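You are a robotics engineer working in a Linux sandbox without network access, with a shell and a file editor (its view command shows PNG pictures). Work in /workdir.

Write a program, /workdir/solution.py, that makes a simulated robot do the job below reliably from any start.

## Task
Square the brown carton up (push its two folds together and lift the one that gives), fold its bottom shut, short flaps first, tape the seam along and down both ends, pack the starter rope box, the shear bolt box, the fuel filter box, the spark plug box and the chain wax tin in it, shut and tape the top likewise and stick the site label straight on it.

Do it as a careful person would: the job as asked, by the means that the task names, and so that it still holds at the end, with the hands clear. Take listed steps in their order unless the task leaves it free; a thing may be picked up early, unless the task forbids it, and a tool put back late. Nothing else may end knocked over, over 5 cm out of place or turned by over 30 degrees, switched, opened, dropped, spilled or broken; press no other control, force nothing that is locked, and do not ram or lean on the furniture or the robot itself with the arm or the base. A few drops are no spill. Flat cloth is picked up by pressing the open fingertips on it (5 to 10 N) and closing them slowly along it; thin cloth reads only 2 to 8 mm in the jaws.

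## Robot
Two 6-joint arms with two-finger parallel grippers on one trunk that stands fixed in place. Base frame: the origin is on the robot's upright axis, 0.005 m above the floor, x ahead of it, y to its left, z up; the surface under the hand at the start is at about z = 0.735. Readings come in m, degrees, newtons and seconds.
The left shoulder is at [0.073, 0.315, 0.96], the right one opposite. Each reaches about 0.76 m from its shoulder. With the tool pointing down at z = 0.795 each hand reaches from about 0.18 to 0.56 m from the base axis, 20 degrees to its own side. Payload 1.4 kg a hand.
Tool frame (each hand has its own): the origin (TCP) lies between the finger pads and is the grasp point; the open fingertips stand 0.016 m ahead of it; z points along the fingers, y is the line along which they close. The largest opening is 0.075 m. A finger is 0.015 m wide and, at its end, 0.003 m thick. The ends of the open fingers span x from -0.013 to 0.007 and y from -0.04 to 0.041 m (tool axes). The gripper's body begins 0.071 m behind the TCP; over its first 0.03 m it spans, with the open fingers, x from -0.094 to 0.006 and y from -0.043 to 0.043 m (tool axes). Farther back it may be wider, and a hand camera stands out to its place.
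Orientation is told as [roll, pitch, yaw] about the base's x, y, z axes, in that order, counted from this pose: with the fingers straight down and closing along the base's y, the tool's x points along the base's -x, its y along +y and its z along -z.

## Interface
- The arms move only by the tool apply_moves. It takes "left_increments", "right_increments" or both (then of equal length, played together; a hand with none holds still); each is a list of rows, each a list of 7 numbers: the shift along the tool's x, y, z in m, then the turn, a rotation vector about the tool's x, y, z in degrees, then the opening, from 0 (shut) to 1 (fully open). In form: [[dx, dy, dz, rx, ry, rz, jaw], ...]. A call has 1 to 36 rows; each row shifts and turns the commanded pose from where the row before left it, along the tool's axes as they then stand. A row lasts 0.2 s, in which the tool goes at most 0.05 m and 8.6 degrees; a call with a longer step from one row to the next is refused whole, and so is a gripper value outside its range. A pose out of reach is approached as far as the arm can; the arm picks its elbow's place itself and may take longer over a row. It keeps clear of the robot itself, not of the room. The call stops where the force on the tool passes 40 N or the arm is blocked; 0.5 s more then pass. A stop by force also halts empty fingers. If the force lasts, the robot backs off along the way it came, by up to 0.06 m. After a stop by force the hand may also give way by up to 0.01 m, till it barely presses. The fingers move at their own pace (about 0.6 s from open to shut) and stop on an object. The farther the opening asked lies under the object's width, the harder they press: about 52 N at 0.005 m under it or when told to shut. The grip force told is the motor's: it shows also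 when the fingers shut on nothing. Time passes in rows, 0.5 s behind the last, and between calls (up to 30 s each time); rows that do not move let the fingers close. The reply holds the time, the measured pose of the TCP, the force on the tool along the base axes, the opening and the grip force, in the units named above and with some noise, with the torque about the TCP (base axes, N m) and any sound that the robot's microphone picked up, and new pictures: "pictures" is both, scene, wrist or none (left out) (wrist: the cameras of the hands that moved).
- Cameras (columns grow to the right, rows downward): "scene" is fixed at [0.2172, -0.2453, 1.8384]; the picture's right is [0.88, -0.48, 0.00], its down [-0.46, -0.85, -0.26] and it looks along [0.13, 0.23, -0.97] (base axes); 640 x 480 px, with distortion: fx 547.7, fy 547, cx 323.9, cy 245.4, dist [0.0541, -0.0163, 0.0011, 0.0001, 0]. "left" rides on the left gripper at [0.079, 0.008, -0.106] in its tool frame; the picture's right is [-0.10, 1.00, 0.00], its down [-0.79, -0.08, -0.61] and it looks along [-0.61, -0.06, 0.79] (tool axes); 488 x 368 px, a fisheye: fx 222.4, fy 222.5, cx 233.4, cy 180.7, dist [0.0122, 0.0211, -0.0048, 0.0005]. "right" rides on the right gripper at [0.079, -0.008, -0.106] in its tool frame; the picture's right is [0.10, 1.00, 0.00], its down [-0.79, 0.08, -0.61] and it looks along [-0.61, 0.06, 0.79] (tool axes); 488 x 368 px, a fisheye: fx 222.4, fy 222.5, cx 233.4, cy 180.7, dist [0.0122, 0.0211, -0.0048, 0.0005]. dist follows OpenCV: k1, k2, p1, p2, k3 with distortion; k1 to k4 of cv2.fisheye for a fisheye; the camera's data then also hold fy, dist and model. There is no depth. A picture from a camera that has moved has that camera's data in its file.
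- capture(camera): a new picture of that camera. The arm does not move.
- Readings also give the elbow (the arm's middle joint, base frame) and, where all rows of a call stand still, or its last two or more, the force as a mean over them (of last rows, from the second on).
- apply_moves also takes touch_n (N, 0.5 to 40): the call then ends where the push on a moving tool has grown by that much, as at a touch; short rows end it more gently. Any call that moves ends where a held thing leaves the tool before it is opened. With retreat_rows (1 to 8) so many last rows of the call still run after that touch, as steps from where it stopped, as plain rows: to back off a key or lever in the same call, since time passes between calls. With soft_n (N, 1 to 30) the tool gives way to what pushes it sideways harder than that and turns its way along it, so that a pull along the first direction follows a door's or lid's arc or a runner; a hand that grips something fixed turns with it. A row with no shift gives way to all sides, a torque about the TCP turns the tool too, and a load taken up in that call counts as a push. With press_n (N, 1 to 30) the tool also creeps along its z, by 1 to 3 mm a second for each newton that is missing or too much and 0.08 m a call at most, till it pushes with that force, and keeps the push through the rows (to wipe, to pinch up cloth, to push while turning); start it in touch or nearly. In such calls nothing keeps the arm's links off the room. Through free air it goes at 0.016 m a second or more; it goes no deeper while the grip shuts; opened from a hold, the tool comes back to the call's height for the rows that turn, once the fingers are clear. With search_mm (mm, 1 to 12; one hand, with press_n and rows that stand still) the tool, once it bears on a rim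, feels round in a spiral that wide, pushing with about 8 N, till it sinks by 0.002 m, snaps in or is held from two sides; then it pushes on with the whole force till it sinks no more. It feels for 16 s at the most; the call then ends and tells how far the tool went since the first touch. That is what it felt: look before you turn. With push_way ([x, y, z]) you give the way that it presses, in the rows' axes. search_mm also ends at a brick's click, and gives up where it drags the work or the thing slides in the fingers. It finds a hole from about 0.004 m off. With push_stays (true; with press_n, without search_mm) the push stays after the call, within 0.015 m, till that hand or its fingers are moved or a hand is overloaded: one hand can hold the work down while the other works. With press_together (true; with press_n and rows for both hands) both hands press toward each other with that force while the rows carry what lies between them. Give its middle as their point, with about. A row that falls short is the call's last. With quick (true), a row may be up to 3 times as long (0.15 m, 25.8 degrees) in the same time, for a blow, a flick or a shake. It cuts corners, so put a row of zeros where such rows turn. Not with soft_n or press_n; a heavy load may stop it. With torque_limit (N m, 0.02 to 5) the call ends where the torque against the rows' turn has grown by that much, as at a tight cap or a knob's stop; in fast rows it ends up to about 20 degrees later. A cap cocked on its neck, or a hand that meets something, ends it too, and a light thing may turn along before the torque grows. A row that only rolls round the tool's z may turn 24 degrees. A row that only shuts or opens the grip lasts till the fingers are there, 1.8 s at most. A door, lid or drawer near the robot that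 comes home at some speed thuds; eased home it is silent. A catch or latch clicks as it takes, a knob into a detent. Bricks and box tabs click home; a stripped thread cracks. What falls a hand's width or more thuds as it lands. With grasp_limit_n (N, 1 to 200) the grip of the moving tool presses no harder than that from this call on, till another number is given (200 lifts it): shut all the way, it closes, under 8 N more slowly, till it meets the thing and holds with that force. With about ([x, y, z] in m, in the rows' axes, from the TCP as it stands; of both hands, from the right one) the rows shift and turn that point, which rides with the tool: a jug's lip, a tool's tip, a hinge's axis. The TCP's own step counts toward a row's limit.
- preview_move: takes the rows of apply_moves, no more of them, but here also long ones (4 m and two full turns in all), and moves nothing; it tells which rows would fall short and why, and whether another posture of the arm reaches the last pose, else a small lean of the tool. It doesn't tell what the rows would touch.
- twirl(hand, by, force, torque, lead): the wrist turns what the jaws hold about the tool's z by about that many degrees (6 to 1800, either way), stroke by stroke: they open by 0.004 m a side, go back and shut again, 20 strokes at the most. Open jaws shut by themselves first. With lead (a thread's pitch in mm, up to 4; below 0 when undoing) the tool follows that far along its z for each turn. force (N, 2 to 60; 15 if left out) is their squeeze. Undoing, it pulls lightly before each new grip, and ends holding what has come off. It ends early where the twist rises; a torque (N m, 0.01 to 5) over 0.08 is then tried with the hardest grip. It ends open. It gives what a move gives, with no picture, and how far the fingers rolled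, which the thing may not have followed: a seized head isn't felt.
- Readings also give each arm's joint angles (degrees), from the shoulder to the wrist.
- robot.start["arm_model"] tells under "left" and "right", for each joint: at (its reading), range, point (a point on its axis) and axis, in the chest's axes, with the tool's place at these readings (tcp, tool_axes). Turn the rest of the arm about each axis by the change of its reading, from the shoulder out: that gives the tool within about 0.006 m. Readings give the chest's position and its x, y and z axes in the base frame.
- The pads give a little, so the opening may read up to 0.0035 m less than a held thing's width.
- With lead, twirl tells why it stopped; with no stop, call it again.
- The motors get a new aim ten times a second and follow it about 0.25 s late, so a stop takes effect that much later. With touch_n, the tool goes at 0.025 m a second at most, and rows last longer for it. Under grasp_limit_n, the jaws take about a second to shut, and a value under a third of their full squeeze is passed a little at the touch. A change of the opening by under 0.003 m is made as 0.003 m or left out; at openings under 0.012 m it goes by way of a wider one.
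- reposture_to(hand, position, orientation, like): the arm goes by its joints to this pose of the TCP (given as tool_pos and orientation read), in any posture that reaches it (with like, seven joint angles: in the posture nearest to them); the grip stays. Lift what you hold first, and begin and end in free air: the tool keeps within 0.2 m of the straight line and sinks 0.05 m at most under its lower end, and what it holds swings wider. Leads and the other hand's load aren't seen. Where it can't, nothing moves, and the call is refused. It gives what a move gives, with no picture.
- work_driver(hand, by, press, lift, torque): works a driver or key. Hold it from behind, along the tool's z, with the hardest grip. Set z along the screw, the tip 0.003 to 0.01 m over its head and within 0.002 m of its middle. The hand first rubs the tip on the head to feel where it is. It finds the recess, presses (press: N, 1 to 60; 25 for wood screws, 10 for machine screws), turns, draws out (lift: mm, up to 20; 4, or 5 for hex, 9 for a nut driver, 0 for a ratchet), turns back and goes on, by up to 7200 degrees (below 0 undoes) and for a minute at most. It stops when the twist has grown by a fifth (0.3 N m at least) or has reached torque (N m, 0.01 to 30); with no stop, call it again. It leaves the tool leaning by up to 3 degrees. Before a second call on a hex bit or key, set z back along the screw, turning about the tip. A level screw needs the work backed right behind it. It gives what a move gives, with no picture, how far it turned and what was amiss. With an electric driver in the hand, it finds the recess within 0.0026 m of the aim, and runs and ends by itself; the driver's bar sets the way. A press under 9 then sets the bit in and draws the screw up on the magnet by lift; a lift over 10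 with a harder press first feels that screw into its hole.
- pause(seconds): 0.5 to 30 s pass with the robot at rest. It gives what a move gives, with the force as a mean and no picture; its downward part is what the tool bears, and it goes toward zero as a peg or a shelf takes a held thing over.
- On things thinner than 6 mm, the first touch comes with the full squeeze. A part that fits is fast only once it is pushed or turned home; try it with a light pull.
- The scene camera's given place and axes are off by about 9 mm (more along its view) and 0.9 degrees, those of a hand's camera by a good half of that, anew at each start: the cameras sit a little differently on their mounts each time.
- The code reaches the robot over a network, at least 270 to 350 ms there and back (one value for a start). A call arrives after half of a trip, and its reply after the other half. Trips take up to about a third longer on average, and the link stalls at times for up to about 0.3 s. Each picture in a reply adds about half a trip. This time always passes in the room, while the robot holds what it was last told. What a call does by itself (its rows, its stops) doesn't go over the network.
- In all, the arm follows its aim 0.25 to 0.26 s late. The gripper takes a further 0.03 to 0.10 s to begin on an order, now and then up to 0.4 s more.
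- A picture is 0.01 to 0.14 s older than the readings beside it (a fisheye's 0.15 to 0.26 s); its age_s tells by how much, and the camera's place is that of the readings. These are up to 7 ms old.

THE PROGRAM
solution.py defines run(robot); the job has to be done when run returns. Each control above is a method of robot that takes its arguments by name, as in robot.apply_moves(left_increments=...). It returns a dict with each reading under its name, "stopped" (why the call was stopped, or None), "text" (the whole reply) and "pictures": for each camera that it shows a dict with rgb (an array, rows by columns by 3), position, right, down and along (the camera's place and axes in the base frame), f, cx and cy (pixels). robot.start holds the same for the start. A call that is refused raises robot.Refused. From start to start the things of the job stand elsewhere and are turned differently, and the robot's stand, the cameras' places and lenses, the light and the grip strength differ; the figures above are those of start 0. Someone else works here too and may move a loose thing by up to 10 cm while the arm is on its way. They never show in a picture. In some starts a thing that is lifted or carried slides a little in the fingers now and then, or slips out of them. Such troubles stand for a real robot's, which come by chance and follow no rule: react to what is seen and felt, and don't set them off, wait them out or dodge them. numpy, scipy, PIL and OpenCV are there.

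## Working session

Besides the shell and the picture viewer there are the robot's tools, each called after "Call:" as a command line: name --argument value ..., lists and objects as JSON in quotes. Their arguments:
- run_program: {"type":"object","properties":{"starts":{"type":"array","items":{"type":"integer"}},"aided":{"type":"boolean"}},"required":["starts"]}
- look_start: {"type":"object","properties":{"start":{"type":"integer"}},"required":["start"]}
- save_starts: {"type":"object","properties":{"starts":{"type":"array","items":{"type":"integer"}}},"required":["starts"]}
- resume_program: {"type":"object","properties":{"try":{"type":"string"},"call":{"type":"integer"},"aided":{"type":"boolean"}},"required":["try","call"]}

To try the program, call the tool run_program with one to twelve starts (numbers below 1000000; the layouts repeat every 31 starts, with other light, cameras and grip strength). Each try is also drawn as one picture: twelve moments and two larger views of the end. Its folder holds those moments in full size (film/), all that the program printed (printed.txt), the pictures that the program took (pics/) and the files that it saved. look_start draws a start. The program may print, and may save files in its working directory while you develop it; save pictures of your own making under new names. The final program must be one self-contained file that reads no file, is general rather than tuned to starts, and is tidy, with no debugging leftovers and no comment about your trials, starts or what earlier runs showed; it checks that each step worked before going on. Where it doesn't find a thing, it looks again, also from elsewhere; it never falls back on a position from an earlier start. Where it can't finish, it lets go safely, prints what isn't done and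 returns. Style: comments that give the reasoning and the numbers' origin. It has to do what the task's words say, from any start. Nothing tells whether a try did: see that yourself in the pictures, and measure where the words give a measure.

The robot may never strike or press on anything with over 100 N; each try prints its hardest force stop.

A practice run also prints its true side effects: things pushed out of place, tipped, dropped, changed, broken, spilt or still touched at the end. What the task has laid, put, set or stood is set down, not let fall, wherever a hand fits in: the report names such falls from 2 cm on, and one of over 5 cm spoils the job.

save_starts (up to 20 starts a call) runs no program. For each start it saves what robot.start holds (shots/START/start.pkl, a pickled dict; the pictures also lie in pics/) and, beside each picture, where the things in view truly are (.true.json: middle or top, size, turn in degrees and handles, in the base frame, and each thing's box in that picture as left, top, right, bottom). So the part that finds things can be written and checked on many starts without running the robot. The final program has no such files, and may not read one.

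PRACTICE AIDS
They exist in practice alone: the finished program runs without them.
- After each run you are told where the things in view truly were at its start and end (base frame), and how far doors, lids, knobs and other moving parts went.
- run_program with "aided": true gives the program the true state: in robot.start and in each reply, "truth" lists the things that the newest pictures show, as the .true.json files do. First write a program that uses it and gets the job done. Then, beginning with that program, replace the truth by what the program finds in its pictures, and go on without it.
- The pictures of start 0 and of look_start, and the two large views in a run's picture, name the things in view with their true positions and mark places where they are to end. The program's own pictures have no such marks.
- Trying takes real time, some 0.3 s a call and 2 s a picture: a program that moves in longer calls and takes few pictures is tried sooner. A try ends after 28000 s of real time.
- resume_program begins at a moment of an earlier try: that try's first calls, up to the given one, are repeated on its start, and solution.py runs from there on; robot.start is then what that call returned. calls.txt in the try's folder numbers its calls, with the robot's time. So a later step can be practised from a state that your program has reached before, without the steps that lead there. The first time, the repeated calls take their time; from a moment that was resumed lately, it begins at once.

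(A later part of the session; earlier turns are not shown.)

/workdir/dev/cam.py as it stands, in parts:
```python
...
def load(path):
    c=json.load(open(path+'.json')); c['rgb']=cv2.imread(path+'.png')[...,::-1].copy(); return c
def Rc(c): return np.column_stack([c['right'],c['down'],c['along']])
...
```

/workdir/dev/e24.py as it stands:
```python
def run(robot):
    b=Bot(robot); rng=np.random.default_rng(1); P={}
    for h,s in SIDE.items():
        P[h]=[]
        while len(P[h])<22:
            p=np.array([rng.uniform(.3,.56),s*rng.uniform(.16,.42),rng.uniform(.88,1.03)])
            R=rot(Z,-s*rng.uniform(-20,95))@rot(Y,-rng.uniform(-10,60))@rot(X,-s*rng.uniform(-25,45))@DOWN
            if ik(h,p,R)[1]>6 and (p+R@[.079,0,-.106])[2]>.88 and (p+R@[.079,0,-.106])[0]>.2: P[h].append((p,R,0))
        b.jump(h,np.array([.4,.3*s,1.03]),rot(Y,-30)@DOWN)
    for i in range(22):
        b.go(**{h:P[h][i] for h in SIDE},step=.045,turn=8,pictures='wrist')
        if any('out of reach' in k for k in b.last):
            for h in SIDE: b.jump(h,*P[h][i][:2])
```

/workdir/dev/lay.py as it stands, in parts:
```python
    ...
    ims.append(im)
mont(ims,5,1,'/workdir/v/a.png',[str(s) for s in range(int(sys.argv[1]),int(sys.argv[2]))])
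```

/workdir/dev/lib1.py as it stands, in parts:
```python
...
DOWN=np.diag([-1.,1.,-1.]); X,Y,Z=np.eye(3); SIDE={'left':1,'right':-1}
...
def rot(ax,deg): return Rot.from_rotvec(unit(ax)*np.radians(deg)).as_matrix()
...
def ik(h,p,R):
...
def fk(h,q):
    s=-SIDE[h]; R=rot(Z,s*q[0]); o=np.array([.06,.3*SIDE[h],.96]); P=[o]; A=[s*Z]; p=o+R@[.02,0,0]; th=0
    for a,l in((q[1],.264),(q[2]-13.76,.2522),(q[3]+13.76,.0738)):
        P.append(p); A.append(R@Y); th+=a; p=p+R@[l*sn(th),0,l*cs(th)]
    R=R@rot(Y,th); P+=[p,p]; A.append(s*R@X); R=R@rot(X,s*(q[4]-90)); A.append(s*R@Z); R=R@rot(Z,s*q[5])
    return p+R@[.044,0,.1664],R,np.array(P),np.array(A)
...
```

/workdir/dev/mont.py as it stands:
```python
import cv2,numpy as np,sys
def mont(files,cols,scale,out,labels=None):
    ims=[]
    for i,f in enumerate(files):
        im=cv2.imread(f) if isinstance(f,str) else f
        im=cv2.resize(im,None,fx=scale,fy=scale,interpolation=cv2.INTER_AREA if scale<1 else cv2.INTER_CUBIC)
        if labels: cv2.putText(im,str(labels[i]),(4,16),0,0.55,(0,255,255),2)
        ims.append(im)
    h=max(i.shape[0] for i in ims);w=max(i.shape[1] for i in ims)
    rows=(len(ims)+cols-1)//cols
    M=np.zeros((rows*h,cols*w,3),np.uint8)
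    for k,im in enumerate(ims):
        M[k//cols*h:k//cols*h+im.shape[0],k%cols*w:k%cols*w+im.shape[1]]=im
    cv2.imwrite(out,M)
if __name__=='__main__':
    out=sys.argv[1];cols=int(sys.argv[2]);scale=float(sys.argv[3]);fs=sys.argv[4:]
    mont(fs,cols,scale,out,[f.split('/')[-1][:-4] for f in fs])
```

```bash
cd /workdir/dev/cal && cat > fit.py <<'EOF'
from ba import *
def jac(c):
    p,R,P,A=fk(c['h'],c['q']);pc=np.array(c['position'])
    J=np.vstack([np.cross(A,pc-P).T,A.T])
    # gravity torques with guessed masses
    ms=[(1.3,(P[1]+P[2])/2,2),(1.0,(P[2]+P[3])/2,3),(.45,(P[3]+P[4])/2,4),(.4,P[4],5),(.7,P[4]+R@[.015,0,.075],6)]
    tau=np.zeros(6)
    for m,x,k in ms: tau[:k]+=np.einsum('ij,ij->i',A[:k],np.cross(x-P[:k],[0,0,-9.8*m]))
    return J,tau
def design(V,terms):
    rows=[]
    for c in V:
        J,tau=jac(c);pc=np.array(c['position'])-[.3,0,.9];R=c['R'];l=c['h']=='left';c['J']=J;c['tau']=tau
        side=lambda M:np.hstack([M*l,M*(not l)])
        dq=np.radians(ik(c['h'],*c['cmd'][:2])[0]-ik(c['h'],c['p'],R)[0]);c['dq']=dq;q=np.radians(c['q'])
        B={'gauge':(np.block([[np.eye(3),np.cross(np.eye(3),pc).T,pc[:,None]],[np.zeros((3,3)),np.eye(3),np.zeros((3,1))]]),[.02]*3+[.05]*4),
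           'mount':(side(np.block([[R,0*R],[0*R,R]])),([.003]*3+[.006]*3)*2),'off':(side(J),[.02]*12),
           'flex':(J*tau,[.003]*3+[.03]*3),'flex2':(side(J*tau),([.003]*3+[.03]*3)*2),'play':(J*np.tanh(tau/.02),[.02]*6),'play2':(side(J*np.tanh(tau/.02)),[.02]*12),'dir':(J*np.sign(dq),[.02]*6),
           'gain':(side(J*q),[.02]*12),'sin':(side(np.hstack([J*np.sin(q),J*np.cos(q)])),[.01]*24),'sin2':(side(np.hstack([J*np.sin(2*q),J*np.cos(2*q)])),[.01]*24),
           'base':(side(np.block([[np.eye(3),np.cross(np.eye(3),np.array(c['position'])-[.06,.3*SIDE[c['h']],.96]).T],[np.zeros((3,3)),np.eye(3)]])),([.003]*3+[.006]*3)*2)}
        rows.append(np.hstack([B[t][0] for t in terms]))
    return np.array(rows),np.concatenate([B[t][1] for t in terms]),[len(B[t][1]) for t in terms]
def fit(V,terms,show=0):
    E=np.array([[*(c['Pt']-c['position']),*Rot.from_matrix(c['Rt']@Rc(c).T).as_rotvec()] for c in V]);w=1/np.array([.002]*3+[.005]*3)
    A,sg,ns=design(V,terms);M=(A*w[:,None]).reshape(-1,A.shape[2]);x=np.linalg.solve(M.T@M+np.diag(1/sg**2),M.T@(E*w).ravel());r=E-A@x
    print(terms[3:],'pos',(r[:,:3].std(0)*1000).round(1),'rot',np.degrees(r[:,3:].std(0)).round(2))
    if show:
        for t,v in zip(terms,np.split(x,np.cumsum(ns))): print('   ',t,np.degrees(v).round(2))
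    return r,x
if __name__=='__main__':
  for run in sys.argv[1:]:
    V=[c for c in pickle.load(open(run+'.pkl','rb'))[0] if c['cnt']>60];b=['gauge','mount','off']
    for t in [[],['flex'],['play'],['dir'],['gain'],['sin'],['base'],['flex','play'],['flex2','play2'],['flex','play','dir'],['flex','play','gain'],['flex','play','sin']]: fit(V,b+t)
    fit(V,b+['flex','play','dir'],1)
EOF
python3 fit.py 040_start0 040_start21
```

```text
[] pos [3.4 3.3 1.8] rot [0.89 0.83 1.16]
['flex'] pos [3.5 3.3 1.9] rot [0.66 0.63 1.18]
['play'] pos [3.5 3.2 1.9] rot [0.74 0.7  1.17]
['dir'] pos [2.4 2.7 1.9] rot [0.62 0.69 0.72]
['gain'] pos [2.9 3.  1.6] rot [0.66 0.61 0.91]
['sin'] pos [2.8 2.9 1.6] rot [0.66 0.6  0.85]
['base'] pos [2.9 3.  1.6] rot [0.86 0.83 1.12]
['flex', 'play'] pos [3.5 3.2 1.9] rot [0.67 0.63 1.17]
['flex2', 'play2'] pos [3.5 3.2 1.7] rot [0.65 0.58 1.17]
['flex', 'play', 'dir'] pos [2.4 2.6 1.7] rot [0.59 0.57 0.71]
['flex', 'play', 'gain'] pos [2.9 3.  1.5] rot [0.64 0.58 0.9 ]
['flex', 'play', 'sin'] pos [2.9 2.9 1.6] rot [0.64 0.58 0.85]
['flex', 'play', 'dir'] pos [2.4 2.6 1.7] rot [0.59 0.57 0.71]
    gauge [-0.06  0.03  0.56  0.57  0.91 -0.66 -1.77]
    mount [ 0.2   0.03  0.12  0.1  -0.28 -0.18  0.29  0.04  0.03 -0.28 -0.53 -0.12]
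    off [-1.29 -0.03 -0.26 -1.37 -2.28  1.82  0.17 -0.15 -0.47 -1.16 -0.15 -0.97]
    flex [0.   0.01 0.26 0.78 1.43 1.42]
    play [ 0.   -0.18 -0.74  0.07 -0.07  0.17]
    dir [-0.34 -0.39 -0.28 -0.47 -0.66 -0.97]
[] pos [3.2 3.  1.6] rot [0.7  0.76 0.85]
['flex'] pos [3.4 3.  1.5] rot [0.56 0.62 0.87]
['play'] pos [3.4 2.9 1.6] rot [0.6  0.66 0.87]
['dir'] pos [3.1 2.4 1.6] rot [0.52 0.72 0.56]
['gain'] pos [2.8 2.7 1.4] rot [0.55 0.59 0.7 ]
['sin'] pos [2.8 2.6 1.4] rot [0.55 0.58 0.65]
['base'] pos [2.7 2.7 1.4] rot [0.69 0.76 0.83]
['flex', 'play'] pos [3.4 2.9 1.5] rot [0.56 0.61 0.87]
['flex2', 'play2'] pos [3.3 2.9 1.3] rot [0.54 0.57 0.87]
['flex', 'play', 'dir'] pos [3.1 2.3 1.6] rot [0.51 0.62 0.56]
['flex', 'play', 'gain'] pos [2.8 2.7 1.3] rot [0.53 0.57 0.69]
['flex', 'play', 'sin'] pos [2.8 2.6 1.3] rot [0.53 0.57 0.65]
['flex', 'play', 'dir'] pos [3.1 2.3 1.6] rot [0.51 0.62 0.56]
    gauge [ 0.65 -0.67  0.34 -0.31 -2.34 -0.71 -1.43]
    mount [-0.17  0.18  0.17 -0.3  -0.34 -0.03 -0.01  0.09  0.04  0.04 -0.99  0.12]
    off [-1.7   0.07 -0.13  3.73  1.41 -0.68  1.65 -0.25 -0.03 -0.24  0.15  1.6 ]
    flex [ 0.    0.04  0.22  0.68  1.26 -0.74]
    play [ 0.   -0.17 -0.16  0.1  -0.03  0.2 ]
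    dir [-0.28 -0.16 -0.03 -0.18 -0.46 -0.62]
```

```bash
cd /workdir/dev/cal && cat > fit2.py <<'EOF'
from fit import *
import fit as F
def hist(V,b):
    for h in SIDE:
        prev=(np.array([.4,.3*SIDE[h],1.03]),rot(Y,-30)@DOWN);l=ik(h,*prev)[0]
        for c in [c for c in V if c['h']==h]:
            p,R=c['cmd'][:2];rv=Rot.from_matrix(prev[1].T@R).as_rotvec()
            for k in np.linspace(0,1,20):
                q=ik(h,prev[0]+(p-prev[0])*k,prev[1]@Rot.from_rotvec(rv*k).as_matrix())[0];l=np.clip(l,q-b,q+b)
            c['hy']=(l-q)/b;prev=(p,R)
d0=F.design
def design(V,terms):
    A,sg,ns=d0(V,[t for t in terms if t[:2]!='hy'])
    if 'hy' in terms: A=np.concatenate([A,np.array([c['J']*c['hy'] for c in V])],2);sg=np.r_[sg,[.02]*6];ns+=[6]
    if 'hy2' in terms: A=np.concatenate([A]+[np.array([c['J']*c['hy']*(c['h']==h) for c in V]) for h in SIDE],2);sg=np.r_[sg,[.02]*12];ns+=[12]
    return A,sg,ns
F.design=design
if __name__=='__main__':
  import matplotlib;matplotlib.use('Agg');import matplotlib.pyplot as plt
  fig,ax=plt.subplots(4,6,figsize=(16,10))
  for k,run in enumerate(sys.argv[1:]):
    V=pickle.load(open(run+'.pkl','rb'))[0];hist(V,1.5);V=[c for c in V if c['cnt']>60];b=['gauge','mount','off']
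    for t in [['hy'],['flex','hy'],['flex','hy2'],['flex','play','hy2'],['flex','gain','hy2'],['flex','sin','hy2'],['flex','sin','sin2','hy2'],['flex','base','hy2']]: fit(V,b+t)
    r,x=fit(V,b+['flex','hy2'],1)
    for i,h in enumerate(SIDE):
        I=[j for j,c in enumerate(V) if c['h']==h];dq=np.degrees([np.linalg.solve(V[j]['J'],r[j]) for j in I])
        for a in range(6): ax[2*k+i,a].scatter([V[j]['q'][a] for j in I],dq[:,a],c=[V[j]['hy'][a] for j in I]);ax[2*k+i,a].set_ylim(-1.5,1.5)
  plt.tight_layout();plt.savefig('/workdir/v/a.png',dpi=80)
EOF
python3 fit2.py 040_start0 040_start21
```

```text
Traceback (most recent call last):
  File "/workdir/dev/cal/fit2.py", line 19, in <module>
    import matplotlib;matplotlib.use('Agg');import matplotlib.pyplot as plt
    ^^^^^^^^^^^^^^^^^
ModuleNotFoundError: No module named 'matplotlib'
```

View /workdir/v/a.png

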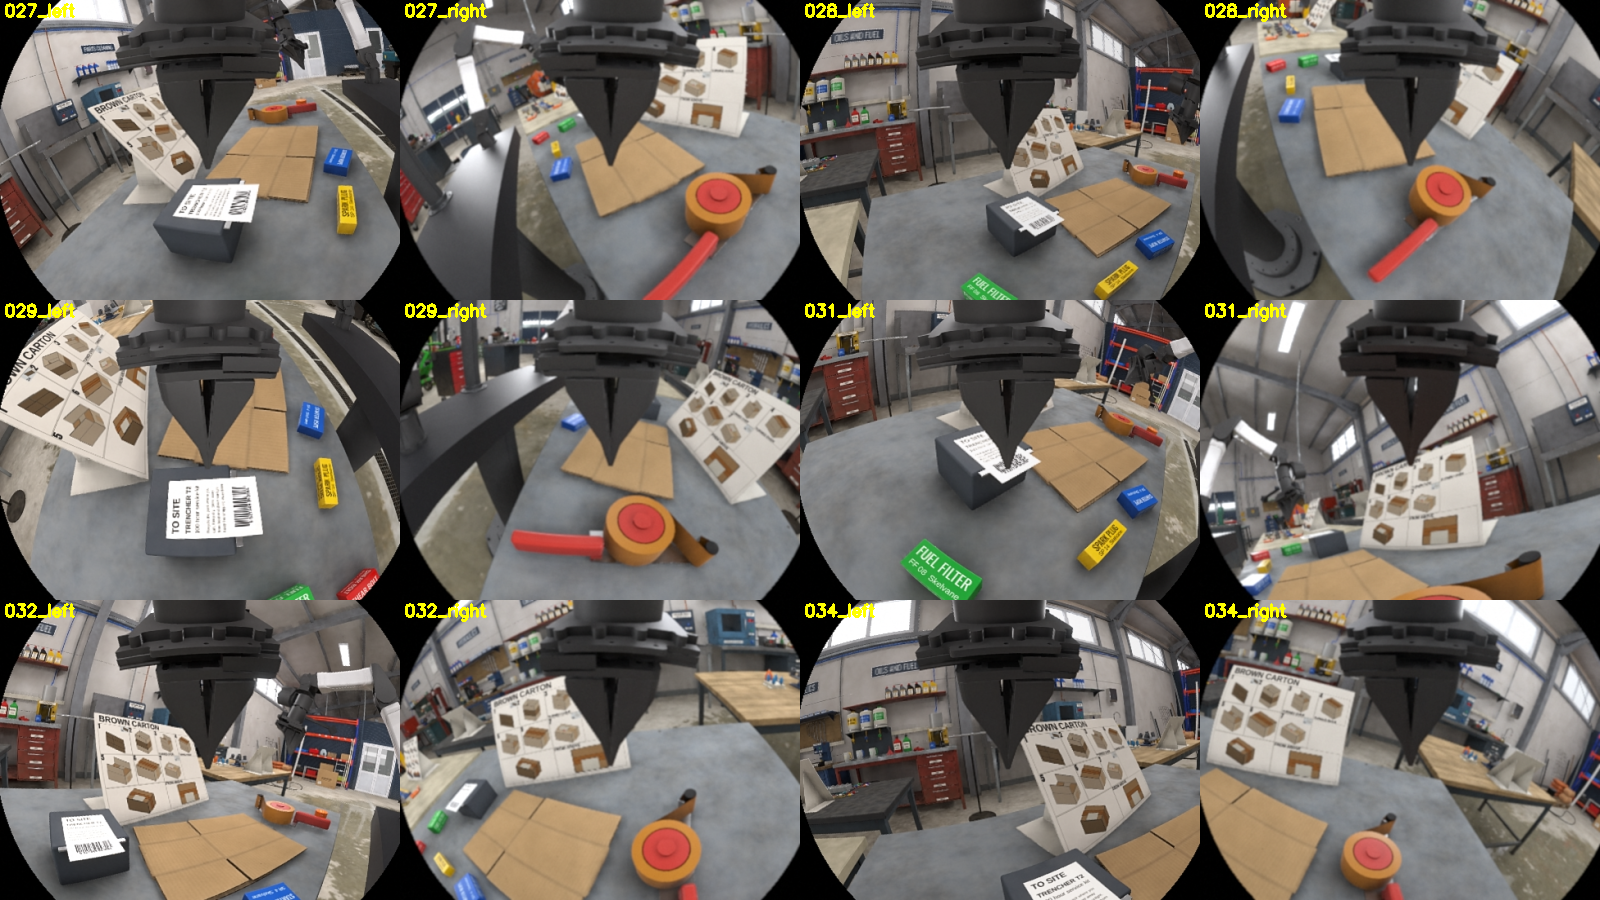

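```bash
cd /workdir/dev/cal && python3 - <<'EOF'
s=open('fit2.py').read()
s=s.replace("import matplotlib;matplotlib.use('Agg');import matplotlib.pyplot as plt","im=np.full((640,1200,3),255,np.uint8)").replace("  fig,ax=plt.subplots(4,6,figsize=(16,10))\n","")
s=s.replace("for a in range(6): ax[2*k+i,a].scatter([V[j]['q'][a] for j in I],dq[:,a],c=[V[j]['hy'][a] for j in I]);ax[2*k+i,a].set_ylim(-1.5,1.5)",
"""for a in range(6):
            q=np.array([V[j]['q'][a] for j in I]);y0=160*(2*k+i)+80;cv2.rectangle(im,(200*a,y0-80),(200*a+200,y0+80),0);cv2.line(im,(200*a,y0),(200*a+200,y0),(200,200,200))
            for j,x,y in zip(I,(q-q.min())/np.ptp(q),dq[:,a]): cv2.circle(im,(int(200*a+10+180*x),int(y0-50*y)),3,(int(127+127*V[j]['hy'][a]),0,int(127-127*V[j]['hy'][a])),-1)""").replace("plt.tight_layout();plt.savefig('/workdir/v/a.png',dpi=80)","cv2.imwrite('/workdir/v/a.png',im)")
open('fit2.py','w').write(s)
EOF
python3 fit2.py 040_start0 040_start21
```

```text
['hy'] pos [2.3 2.7 1.5] rot [0.61 0.58 0.65]
['flex', 'hy'] pos [2.3 2.6 1.6] rot [0.6  0.5  0.65]
['flex', 'hy2'] pos [2.4 2.6 1.7] rot [0.52 0.46 0.6 ]
['flex', 'play', 'hy2'] pos [2.4 2.6 1.7] rot [0.51 0.46 0.6 ]
['flex', 'gain', 'hy2'] pos [2.2 2.6 1.5] rot [0.49 0.41 0.55]
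['flex', 'sin', 'hy2'] pos [2.1 2.5 1.6] rot [0.47 0.4  0.49]
['flex', 'sin', 'sin2', 'hy2'] pos [2.  2.5 1.6] rot [0.46 0.38 0.47]
['flex', 'base', 'hy2'] pos [2.2 2.5 1.6] rot [0.52 0.45 0.59]
['flex', 'hy2'] pos [2.4 2.6 1.7] rot [0.52 0.46 0.6 ]
    gauge [-0.03  0.14  0.54  0.69  0.78 -0.71 -1.79]
    mount [ 0.16  0.02  0.02 -0.04 -0.19 -0.19  0.32  0.04 -0.05 -0.28 -0.54 -0.13]
    off [-1.1  -0.37  0.35 -1.7  -2.41  1.95 -0.01 -0.32 -0.49 -1.11 -0.09 -1.12]
    flex [0.   0.03 0.11 0.72 0.28 1.81]
    hy2 [0.23 0.46 0.34 0.22 0.51 0.83 0.56 0.5  0.34 0.66 1.11 1.29]
['hy'] pos [2.6 2.1 1.3] rot [0.48 0.6  0.48]
['flex', 'hy'] pos [2.6 2.1 1.4] rot [0.48 0.53 0.49]
['flex', 'hy2'] pos [2.5 2.2 1.4] rot [0.42 0.48 0.47]
['flex', 'play', 'hy2'] pos [2.5 2.2 1.4] rot [0.42 0.48 0.47]
['flex', 'gain', 'hy2'] pos [2.4 2.2 1.3] rot [0.42 0.45 0.42]
['flex', 'sin', 'hy2'] pos [2.3 2.1 1.3] rot [0.4  0.44 0.39]
['flex', 'sin', 'sin2', 'hy2'] pos [2.2 2.1 1.3] rot [0.39 0.42 0.36]
['flex', 'base', 'hy2'] pos [2.3 2.1 1.4] rot [0.43 0.47 0.46]
['flex', 'hy2'] pos [2.5 2.2 1.4] rot [0.42 0.48 0.47]
    gauge [ 0.61 -0.55  0.28 -0.15 -2.23 -0.52 -1.3 ]
    mount [-0.18  0.13  0.07 -0.42 -0.2  -0.02 -0.01  0.11 -0.01 -0.03 -0.95  0.11]
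    off [-1.28  0.21  0.1   3.37  1.21 -0.51  1.46 -0.67  0.32 -0.29  0.35  1.71]
    flex [0.   0.04 0.14 0.47 0.1  1.62]
    hy2 [0.39 0.42 0.26 0.1  0.36 0.57 0.37 0.33 0.38 0.7  0.82 0.96]
```

View /workdir/v/a.png

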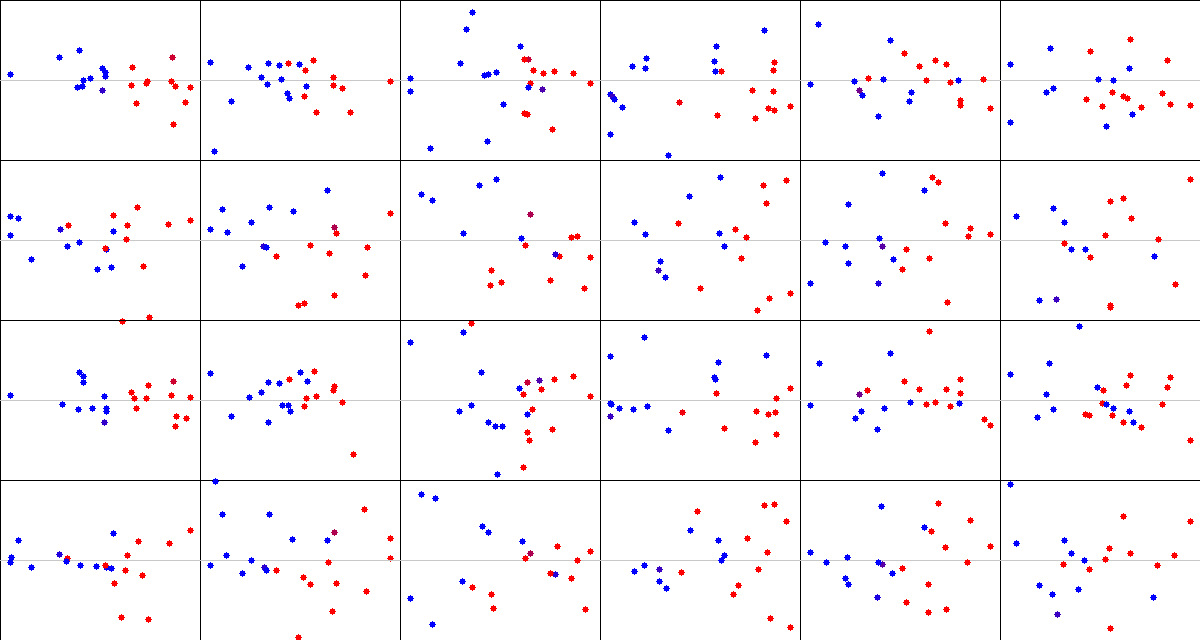

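```bash
cd /workdir && sed -i "s/b.go(\*\*{h:P\[h\]\[i\] for h in SIDE}/b.go(**{h:[P[h][i]]*5 for h in SIDE}/" dev/e24.py && cat dev/lib1.py dev/e24.py > solution.py && tail -4 solution.py
```

```text
    for i in range(22):
        b.go(**{h:[P[h][i]]*5 for h in SIDE},step=.045,turn=8,pictures='wrist')
        if any('out of reach' in k for k in b.last):
            for h in SIDE: b.jump(h,*P[h][i][:2])
```

Call:
run_program --starts '[0,21]' --aided true

```text
start 0: the program ran to its end; ended at 82 s after 24 calls; force stops 0; side effects: none; picture: runs/041_start0/film.png
truly, at the start (base frame, m): starter rope box middle [0.285, 0.084, 0.747], turned 69.0 degrees; brown carton inside top [0.428, 0.096, 0.814], turned -97.0 degrees; shear bolt box middle [0.244, 0.434, 0.75], turned -151.0 degrees; fuel filter box middle [0.38, 0.435, 0.754], turned -156.0 degrees; spark plug box middle [0.293, 0.236, 0.748], turned -94.0 degrees; chain wax tin middle [0.37, -0.466, 0.753], turned -73.0 degrees; site label middle [0.487, 0.297, 0.81], turned -84.0 degrees; red tape gun middle [0.451, -0.296, 0.764], turned 11.0 degrees; brown carton right wall middle [0.45, -0.094, 0.739], turned to 2.0 degrees (shut 90.0, open 0.0); brown carton right bottom flap middle [0.366, -0.083, 0.739], turned to -0.0 degrees (shut 90.0, open 0.0); brown carton right top flap middle [0.535, -0.103, 0.739], turned to -0.0 degrees (shut 90.0, open 0.0); brown carton back wall middle [0.455, -0.058, 0.746], turned to 178.0 degrees (shut 90.0, open 0.0); brown carton back bottom flap middle [0.366, -0.048, 0.746], turned to 0.0 degrees (shut 90.0, open 0.0); brown carton back top flap middle [0.543, -0.069, 0.746], turned to 0.0 degrees (shut 90.0, open 0.0)
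truly, at the end (base frame, m): brown carton middle [0.472, 0.09, 0.737], turned -97.0 degrees; starter rope box middle [0.285, 0.084, 0.747], turned 69.0 degrees; brown carton inside top [0.428, 0.096, 0.814], turned -97.0 degrees; shear bolt box middle [0.244, 0.434, 0.75], turned -151.0 degrees; fuel filter box middle [0.38, 0.435, 0.754], turned -156.0 degrees; spark plug box middle [0.293, 0.236, 0.748], turned -94.0 degrees; chain wax tin middle [0.37, -0.466, 0.753], turned -73.0 degrees; site label middle [0.487, 0.297, 0.81], turned -84.0 degrees; label feeder middle [0.513, 0.3, 0.773], turned -84.0 degrees; red tape gun middle [0.451, -0.296, 0.764], turned 11.0 degrees; brown carton left wall middle [0.476, 0.125, 0.743], turned to 2.0 degrees (shut 90.0, open 0.0); brown carton right wall middle [0.45, -0.094, 0.739], turned to 2.0 degrees (shut 90.0, open 0.0); brown carton left top flap middle [0.561, 0.115, 0.743], turned to 0.0 degrees (shut 90.0, open 0.0); brown carton right bottom flap middle [0.366, -0.083, 0.739], turned to -0.0 degrees (shut 90.0, open 0.0); brown carton left bottom flap middle [0.392, 0.135, 0.743], turned to 0.0 degrees (shut 90.0, open 0.0); brown carton back wall middle [0.455, -0.058, 0.746], turned to 178.0 degrees (shut 90.0, open 0.0)
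truly, parts that move: brown carton right wall turns from 90 (shut) to 0 (open) degrees: 2 at the start, 2 to 2 on the way, 2 at the end; brown carton right bottom flap turns from 90 (shut) to 0 (open) degrees: -0 at the start, -0 to -0 on the way, -0 at the end; brown carton right top flap turns from 90 (shut) to 0 (open) degrees: -0 at the start, -0 to -0 on the way, -0 at the end; brown carton back wall turns from 90 (shut) to 0 (open) degrees: 178 at the start, 178 to 178 on the way, 178 at the end; brown carton back bottom flap turns from 90 (shut) to 0 (open) degrees: 0 at the start, 0 to 0 on the way, 0 at the end; brown carton back top flap turns from 90 (shut) to 0 (open) degrees: 0 at the start, 0 to 0 on the way, 0 at the end; brown carton left bottom flap turns from 90 (shut) to 0 (open) degrees: 0 at the start, 0 to 0 on the way, 0 at the end; brown carton left wall turns from 90 (shut) to 0 (open) degrees: 2 at the start, 2 to 2 on the way, 2 at the end

start 21: the program ran to its end; ended at 79 s after 24 calls; force stops 0; side effects: none; picture: runs/041_start21/film.png
truly, at the start (base frame, m): brown carton middle [0.414, 0.099, 0.737], turned -87.0 degrees; starter rope box middle [0.269, 0.406, 0.747], turned 83.0 degrees; brown carton inside top [0.369, 0.097, 0.813], turned -87.0 degrees; shear bolt box middle [0.507, 0.437, 0.75], turned -169.0 degrees; fuel filter box middle [0.357, 0.497, 0.754], turned -39.0 degrees; spark plug box middle [0.328, 0.258, 0.748], turned 148.0 degrees; chain wax tin middle [0.352, -0.437, 0.752], turned 63.0 degrees; site label middle [0.508, 0.319, 0.81], turned -87.0 degrees; red tape gun middle [0.456, -0.268, 0.764], turned 9.0 degrees; label feeder middle [0.534, 0.32, 0.772], turned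 -87.0 degrees; brown carton left bottom flap middle [0.327, 0.13, 0.743], turned to 0.0 degrees (shut 90.0, open 0.0); brown carton left wall middle [0.412, 0.134, 0.743], turned to 2.0 degrees (shut 90.0, open 0.0); brown carton right bottom flap middle [0.339, -0.09, 0.739], turned to -0.0 degrees (shut 90.0, open 0.0); brown carton front bottom flap middle [0.325, 0.094, 0.737], turned to 0.0 degrees (shut 90.0, open 0.0); brown carton right wall middle [0.423, -0.086, 0.739], turned to 2.0 degrees (shut 90.0, open 0.0); brown carton left top flap middle [0.497, 0.138, 0.743], turned to 0.0 degrees (shut 90.0, open 0.0)
truly, at the end (base frame, m): brown carton middle [0.414, 0.099, 0.737], turned -87.0 degrees; starter rope box middle [0.269, 0.406, 0.747], turned 83.0 degrees; brown carton inside top [0.369, 0.097, 0.813], turned -87.0 degrees; shear bolt box middle [0.507, 0.437, 0.75], turned -169.0 degrees; fuel filter box middle [0.357, 0.497, 0.754], turned -39.0 degrees; spark plug box middle [0.328, 0.258, 0.748], turned 148.0 degrees; chain wax tin middle [0.352, -0.437, 0.752], turned 63.0 degrees; site label middle [0.508, 0.319, 0.81], turned -87.0 degrees; label feeder middle [0.534, 0.32, 0.772], turned -87.0 degrees; red tape gun middle [0.456, -0.268, 0.764], turned 9.0 degrees; brown carton left top flap middle [0.497, 0.138, 0.743], turned to 0.0 degrees (shut 90.0, open 0.0); brown carton left wall middle [0.412, 0.134, 0.743], turned to 2.0 degrees (shut 90.0, open 0.0); brown carton front top flap middle [0.503, 0.103, 0.737], turned to 0.0 degrees (shut 90.0, open 0.0); brown carton right wall middle [0.423, -0.086, 0.739], turned to 2.0 degrees (shut 90.0, open 0.0); brown carton right bottom flap middle [0.339, -0.09, 0.739], turned to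 -0.0 degrees (shut 90.0, open 0.0); brown carton back wall middle [0.422, -0.051, 0.746], turned to 178.0 degrees (shut 90.0, open 0.0)
truly, parts that move: brown carton left bottom flap turns from 90 (shut) to 0 (open) degrees: 0 at the start, 0 to 0 on the way, 0 at the end; brown carton left wall turns from 90 (shut) to 0 (open) degrees: 2 at the start, 2 to 2 on the way, 2 at the end; brown carton right bottom flap turns from 90 (shut) to 0 (open) degrees: -0 at the start, -0 to -0 on the way, -0 at the end; brown carton front bottom flap turns from 90 (shut) to 0 (open) degrees: 0 at the start, 0 to 0 on the way, 0 at the end; brown carton right wall turns from 90 (shut) to 0 (open) degrees: 2 at the start, 2 to 2 on the way, 2 at the end; brown carton left top flap turns from 90 (shut) to 0 (open) degrees: 0 at the start, 0 to 0 on the way, 0 at the end; brown carton front top flap turns from 90 (shut) to 0 (open) degrees: 0 at the start, 0 to 0 on the way, 0 at the end; brown carton back bottom flap turns from 90 (shut) to 0 (open) degrees: 0 at the start, 0 to 0 on the way, 0 at the end
```

```bash
cd /workdir/dev/cal; python3 ba.py 041_start0 041_start21 | grep obs; python3 fit.py 041_start0 041_start21;  python3 fit2.py 041_start0 041_start21
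```

```text
obs 19454 median px 0.3200933602126091 inl 0.8389020252904287
obs 19520 median px 0.3000970173208265 inl 0.8370901639344263
[] pos [0.7 1.  0.6] rot [0.14 0.17 0.14]
['flex'] pos [0.7 0.8 0.5] rot [0.06 0.09 0.14]
['play'] pos [0.7 0.9 0.6] rot [0.08 0.1  0.14]
['dir'] pos [0.7 0.6 0.5] rot [0.1  0.14 0.08]
['gain'] pos [0.5 0.7 0.4] rot [0.07 0.1  0.11]
['sin'] pos [0.5 0.7 0.4] rot [0.07 0.1  0.11]
['base'] pos [0.7 0.8 0.5] rot [0.14 0.17 0.14]
['flex', 'play'] pos [0.7 0.8 0.5] rot [0.06 0.07 0.14]
['flex2', 'play2'] pos [0.7 0.8 0.4] rot [0.06 0.06 0.13]
['flex', 'play', 'dir'] pos [0.6 0.5 0.4] rot [0.05 0.06 0.07]
['flex', 'play', 'gain'] pos [0.5 0.6 0.4] rot [0.06 0.07 0.11]
['flex', 'play', 'sin'] pos [0.6 0.7 0.4] rot [0.05 0.07 0.11]
['flex', 'play', 'dir'] pos [0.6 0.5 0.4] rot [0.05 0.06 0.07]
    gauge [ 0.05  0.07  0.49  0.44  0.03 -0.56 -1.44]
    mount [ 0.16  0.01 -0.06 -0.06  0.11 -0.17  0.29  0.18 -0.11 -0.19  0.23 -0.21]
    off [-0.97  0.05  0.24 -1.1  -2.21  1.86 -0.14  0.03 -0.19 -0.82 -0.85 -1.26]
    flex [ 0.    0.05  0.01  0.3   0.38 -0.11]
    play [0.   0.08 0.05 0.08 0.05 0.03]
    dir [-0.15 -0.05 -0.02 -0.02 -0.06 -0.02]
[] pos [1.6 1.1 0.7] rot [0.16 0.2  0.16]
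['flex'] pos [1.7 1.  0.6] rot [0.08 0.11 0.15]
['play'] pos [1.6 1.1 0.7] rot [0.08 0.14 0.16]
['dir'] pos [1.6 0.6 0.6] rot [0.12 0.19 0.09]
['gain'] pos [1.5 0.9 0.7] rot [0.1  0.15 0.11]
['sin'] pos [1.4 0.9 0.6] rot [0.09 0.14 0.1 ]
['base'] pos [1.6 1.  0.7] rot [0.16 0.2  0.15]
['flex', 'play'] pos [1.6 1.  0.6] rot [0.07 0.09 0.15]
['flex2', 'play2'] pos [1.6 1.  0.6] rot [0.07 0.1  0.15]
['flex', 'play', 'dir'] pos [1.5 0.6 0.6] rot [0.06 0.09 0.07]
['flex', 'play', 'gain'] pos [1.4 0.9 0.6] rot [0.06 0.12 0.11]
['flex', 'play', 'sin'] pos [1.4 0.9 0.6] rot [0.06 0.1  0.11]
['flex', 'play', 'dir'] pos [1.5 0.6 0.6] rot [0.06 0.09 0.07]
    gauge [ 0.69 -0.6   0.21 -0.33 -2.92 -0.56 -1.01]
    mount [-0.15  0.16  0.1  -0.42 -0.19 -0.03 -0.02  0.21  0.02  0.15 -0.84  0.04]
    off [-1.11  0.23  0.14  4.42  1.38 -0.58  1.47 -0.06  0.07  0.57  0.11  1.58]
    flex [ 0.    0.05 -0.01  0.3   0.49 -0.27]
    play [0.   0.17 0.21 0.11 0.1  0.03]
    dir [-0.16 -0.05  0.01  0.04 -0.03  0.01]
['hy'] pos [0.6 0.5 0.5] rot [0.1  0.15 0.07]
['flex', 'hy'] pos [0.6 0.5 0.4] rot [0.06 0.08 0.06]
['flex', 'hy2'] pos [0.6 0.5 0.4] rot [0.06 0.08 0.06]
['flex', 'play', 'hy2'] pos [0.6 0.5 0.4] rot [0.05 0.06 0.06]
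['flex', 'gain', 'hy2'] pos [0.5 0.4 0.4] rot [0.06 0.07 0.07]
['flex', 'sin', 'hy2'] pos [0.5 0.4 0.4] rot [0.06 0.07 0.06]
['flex', 'sin', 'sin2', 'hy2'] pos [0.5 0.4 0.4] rot [0.04 0.06 0.06]
['flex', 'base', 'hy2'] pos [0.5 0.5 0.4] rot [0.05 0.07 0.06]
['flex', 'hy2'] pos [0.6 0.5 0.4] rot [0.06 0.08 0.06]
    gauge [ 0.04  0.06  0.46  0.42  0.07 -0.58 -1.43]
    mount [ 0.15  0.   -0.07 -0.08  0.1  -0.16  0.28  0.18 -0.12 -0.2   0.22 -0.22]
    off [-0.97  0.06  0.24 -1.03 -2.2   1.85 -0.12  0.08 -0.22 -0.76 -0.87 -1.28]
    flex [0.   0.05 0.01 0.42 0.53 0.16]
    hy2 [ 0.15  0.09  0.06  0.03  0.07  0.04  0.16  0.04 -0.    0.02  0.07  0.02]
['hy'] pos [1.5 0.6 0.6] rot [0.1  0.19 0.08]
['flex', 'hy'] pos [1.5 0.6 0.6] rot [0.06 0.11 0.06]
['flex', 'hy2'] pos [1.5 0.6 0.6] rot [0.06 0.11 0.07]
['flex', 'play', 'hy2'] pos [1.5 0.6 0.6] rot [0.05 0.09 0.07]
['flex', 'gain', 'hy2'] pos [1.3 0.6 0.6] rot [0.05 0.11 0.07]
['flex', 'sin', 'hy2'] pos [1.4 0.6 0.6] rot [0.05 0.09 0.07]
['flex', 'sin', 'sin2', 'hy2'] pos [1.2 0.6 0.5] rot [0.05 0.09 0.07]
['flex', 'base', 'hy2'] pos [1.5 0.6 0.6] rot [0.06 0.11 0.07]
['flex', 'hy2'] pos [1.5 0.6 0.6] rot [0.06 0.11 0.07]
    gauge [ 0.67 -0.6   0.2  -0.33 -2.85 -0.51 -1.  ]
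    mount [-0.16  0.15  0.06 -0.48 -0.18 -0.02 -0.01  0.21  0.04  0.14 -0.82  0.04]
    off [-1.08  0.46  0.2   4.35  1.34 -0.62  1.44 -0.01  0.19  0.6   0.1   1.61]
    flex [ 0.    0.06  0.    0.47  0.85 -0.16]
    hy2 [ 0.19  0.15  0.04 -0.1   0.05 -0.01  0.14  0.   -0.05  0.01  0.04  0.01]
```

```bash
cd /workdir
cd dev/cal && cat > fr.py <<'EOF'
from fit2 import *
for run in sys.argv[1:]:
    V=pickle.load(open(run+'.pkl','rb'))[0];hist(V,.7);design(V,['off'])
    for h in SIDE:
        W=[c for c in V if c['h']==h]
        print(h,'fk err',np.abs([fk(h,c['q'])[0]-c['p'] for c in W]).max(0)*1000,'ik-q',np.mean([ik(h,c['p'],c['R'])[0]-c['q'] for c in W],0),np.std([ik(h,c['p'],c['R'])[0]-c['q'] for c in W],0))
        for a in range(6):
            y=-np.degrees([c['dq'][a] for c in W]);A=np.array([[c['hy'][a],c['tau'][a]] for c in W]);x=np.linalg.lstsq(A,y,rcond=1e-6)[0]
            print('   J',a,x,'rms %.2f -> %.2f'%(np.sqrt((y*y).mean()),(y-A@x).std()),'tau',np.abs(A[:,1]).mean().round(2))
EOF
python3 fr.py 041_start0 041_start21; cd /workdir; python3 - <<'EOF'
import sys;sys.path.insert(0,'dev')
from mont import mont
import cv2
mont([cv2.resize(cv2.imread(f'shots/{s}/pics/000_scene.png'),(280,210),interpolation=cv2.INTER_AREA) for s in range(31)],7,1,'v/a.png',[str(s) for s in range(31)])
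EOF
```

```text
left fk err [0.455 0.568 0.704] ik-q [-0.002  0.019 -0.01  -0.021  0.01   0.002] [0.036 0.053 0.115 0.073 0.045 0.05 ]
   J 0 [0.208 0.   ] rms 0.23 -> 0.12 tau 0.0
   J 1 [ 0.714 -0.011] rms 0.76 -> 0.21 tau 7.51
   J 2 [0.623 0.007] rms 0.68 -> 0.31 tau 5.37
   J 3 [0.426 0.189] rms 0.55 -> 0.29 tau 0.42
   J 4 [0.462 0.379] rms 0.51 -> 0.15 tau 0.13
   J 5 [0.309 1.038] rms 0.35 -> 0.12 tau 0.02
right fk err [0.442 0.459 0.513] ik-q [ 0.017  0.012  0.014 -0.023  0.007  0.022] [0.038 0.052 0.057 0.058 0.032 0.04 ]
   J 0 [0.2 0. ] rms 0.23 -> 0.10 tau 0.0
   J 1 [ 0.628 -0.009] rms 0.67 -> 0.27 tau 6.96
   J 2 [0.631 0.036] rms 0.73 -> 0.37 tau 5.19
   J 3 [ 0.585 -0.171] rms 0.62 -> 0.32 tau 0.35
   J 4 [0.356 0.784] rms 0.49 -> 0.15 tau 0.16
   J 5 [ 0.425 -0.133] rms 0.51 -> 0.17 tau 0.03
left fk err [0.564 0.577 0.743] ik-q [-0.001 -0.003  0.003 -0.034 -0.01  -0.005] [0.037 0.037 0.061 0.056 0.046 0.059]
   J 0 [0.248 0.   ] rms 0.28 -> 0.16 tau 0.0
   J 1 [ 0.605 -0.015] rms 0.67 -> 0.23 tau 7.5
   J 2 [0.469 0.007] rms 0.58 -> 0.36 tau 5.37
   J 3 [0.384 0.259] rms 0.54 -> 0.32 tau 0.42
   J 4 [0.42  0.149] rms 0.46 -> 0.15 tau 0.13
   J 5 [0.314 2.398] rms 0.41 -> 0.21 tau 0.02
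right fk err [0.468 0.435 0.524] ik-q [-0.007  0.024 -0.01  -0.028 -0.001 -0.01 ] [0.035 0.056 0.076 0.065 0.052 0.049]
   J 0 [0.165 0.   ] rms 0.26 -> 0.17 tau 0.0
   J 1 [ 0.767 -0.002] rms 0.77 -> 0.23 tau 6.97
   J 2 [0.646 0.023] rms 0.74 -> 0.37 tau 5.19
   J 3 [0.464 0.027] rms 0.55 -> 0.31 tau 0.35
   J 4 [0.413 0.412] rms 0.50 -> 0.19 tau 0.16
   J 5 [ 0.414 -0.859] rms 0.48 -> 0.21 tau 0.03
```

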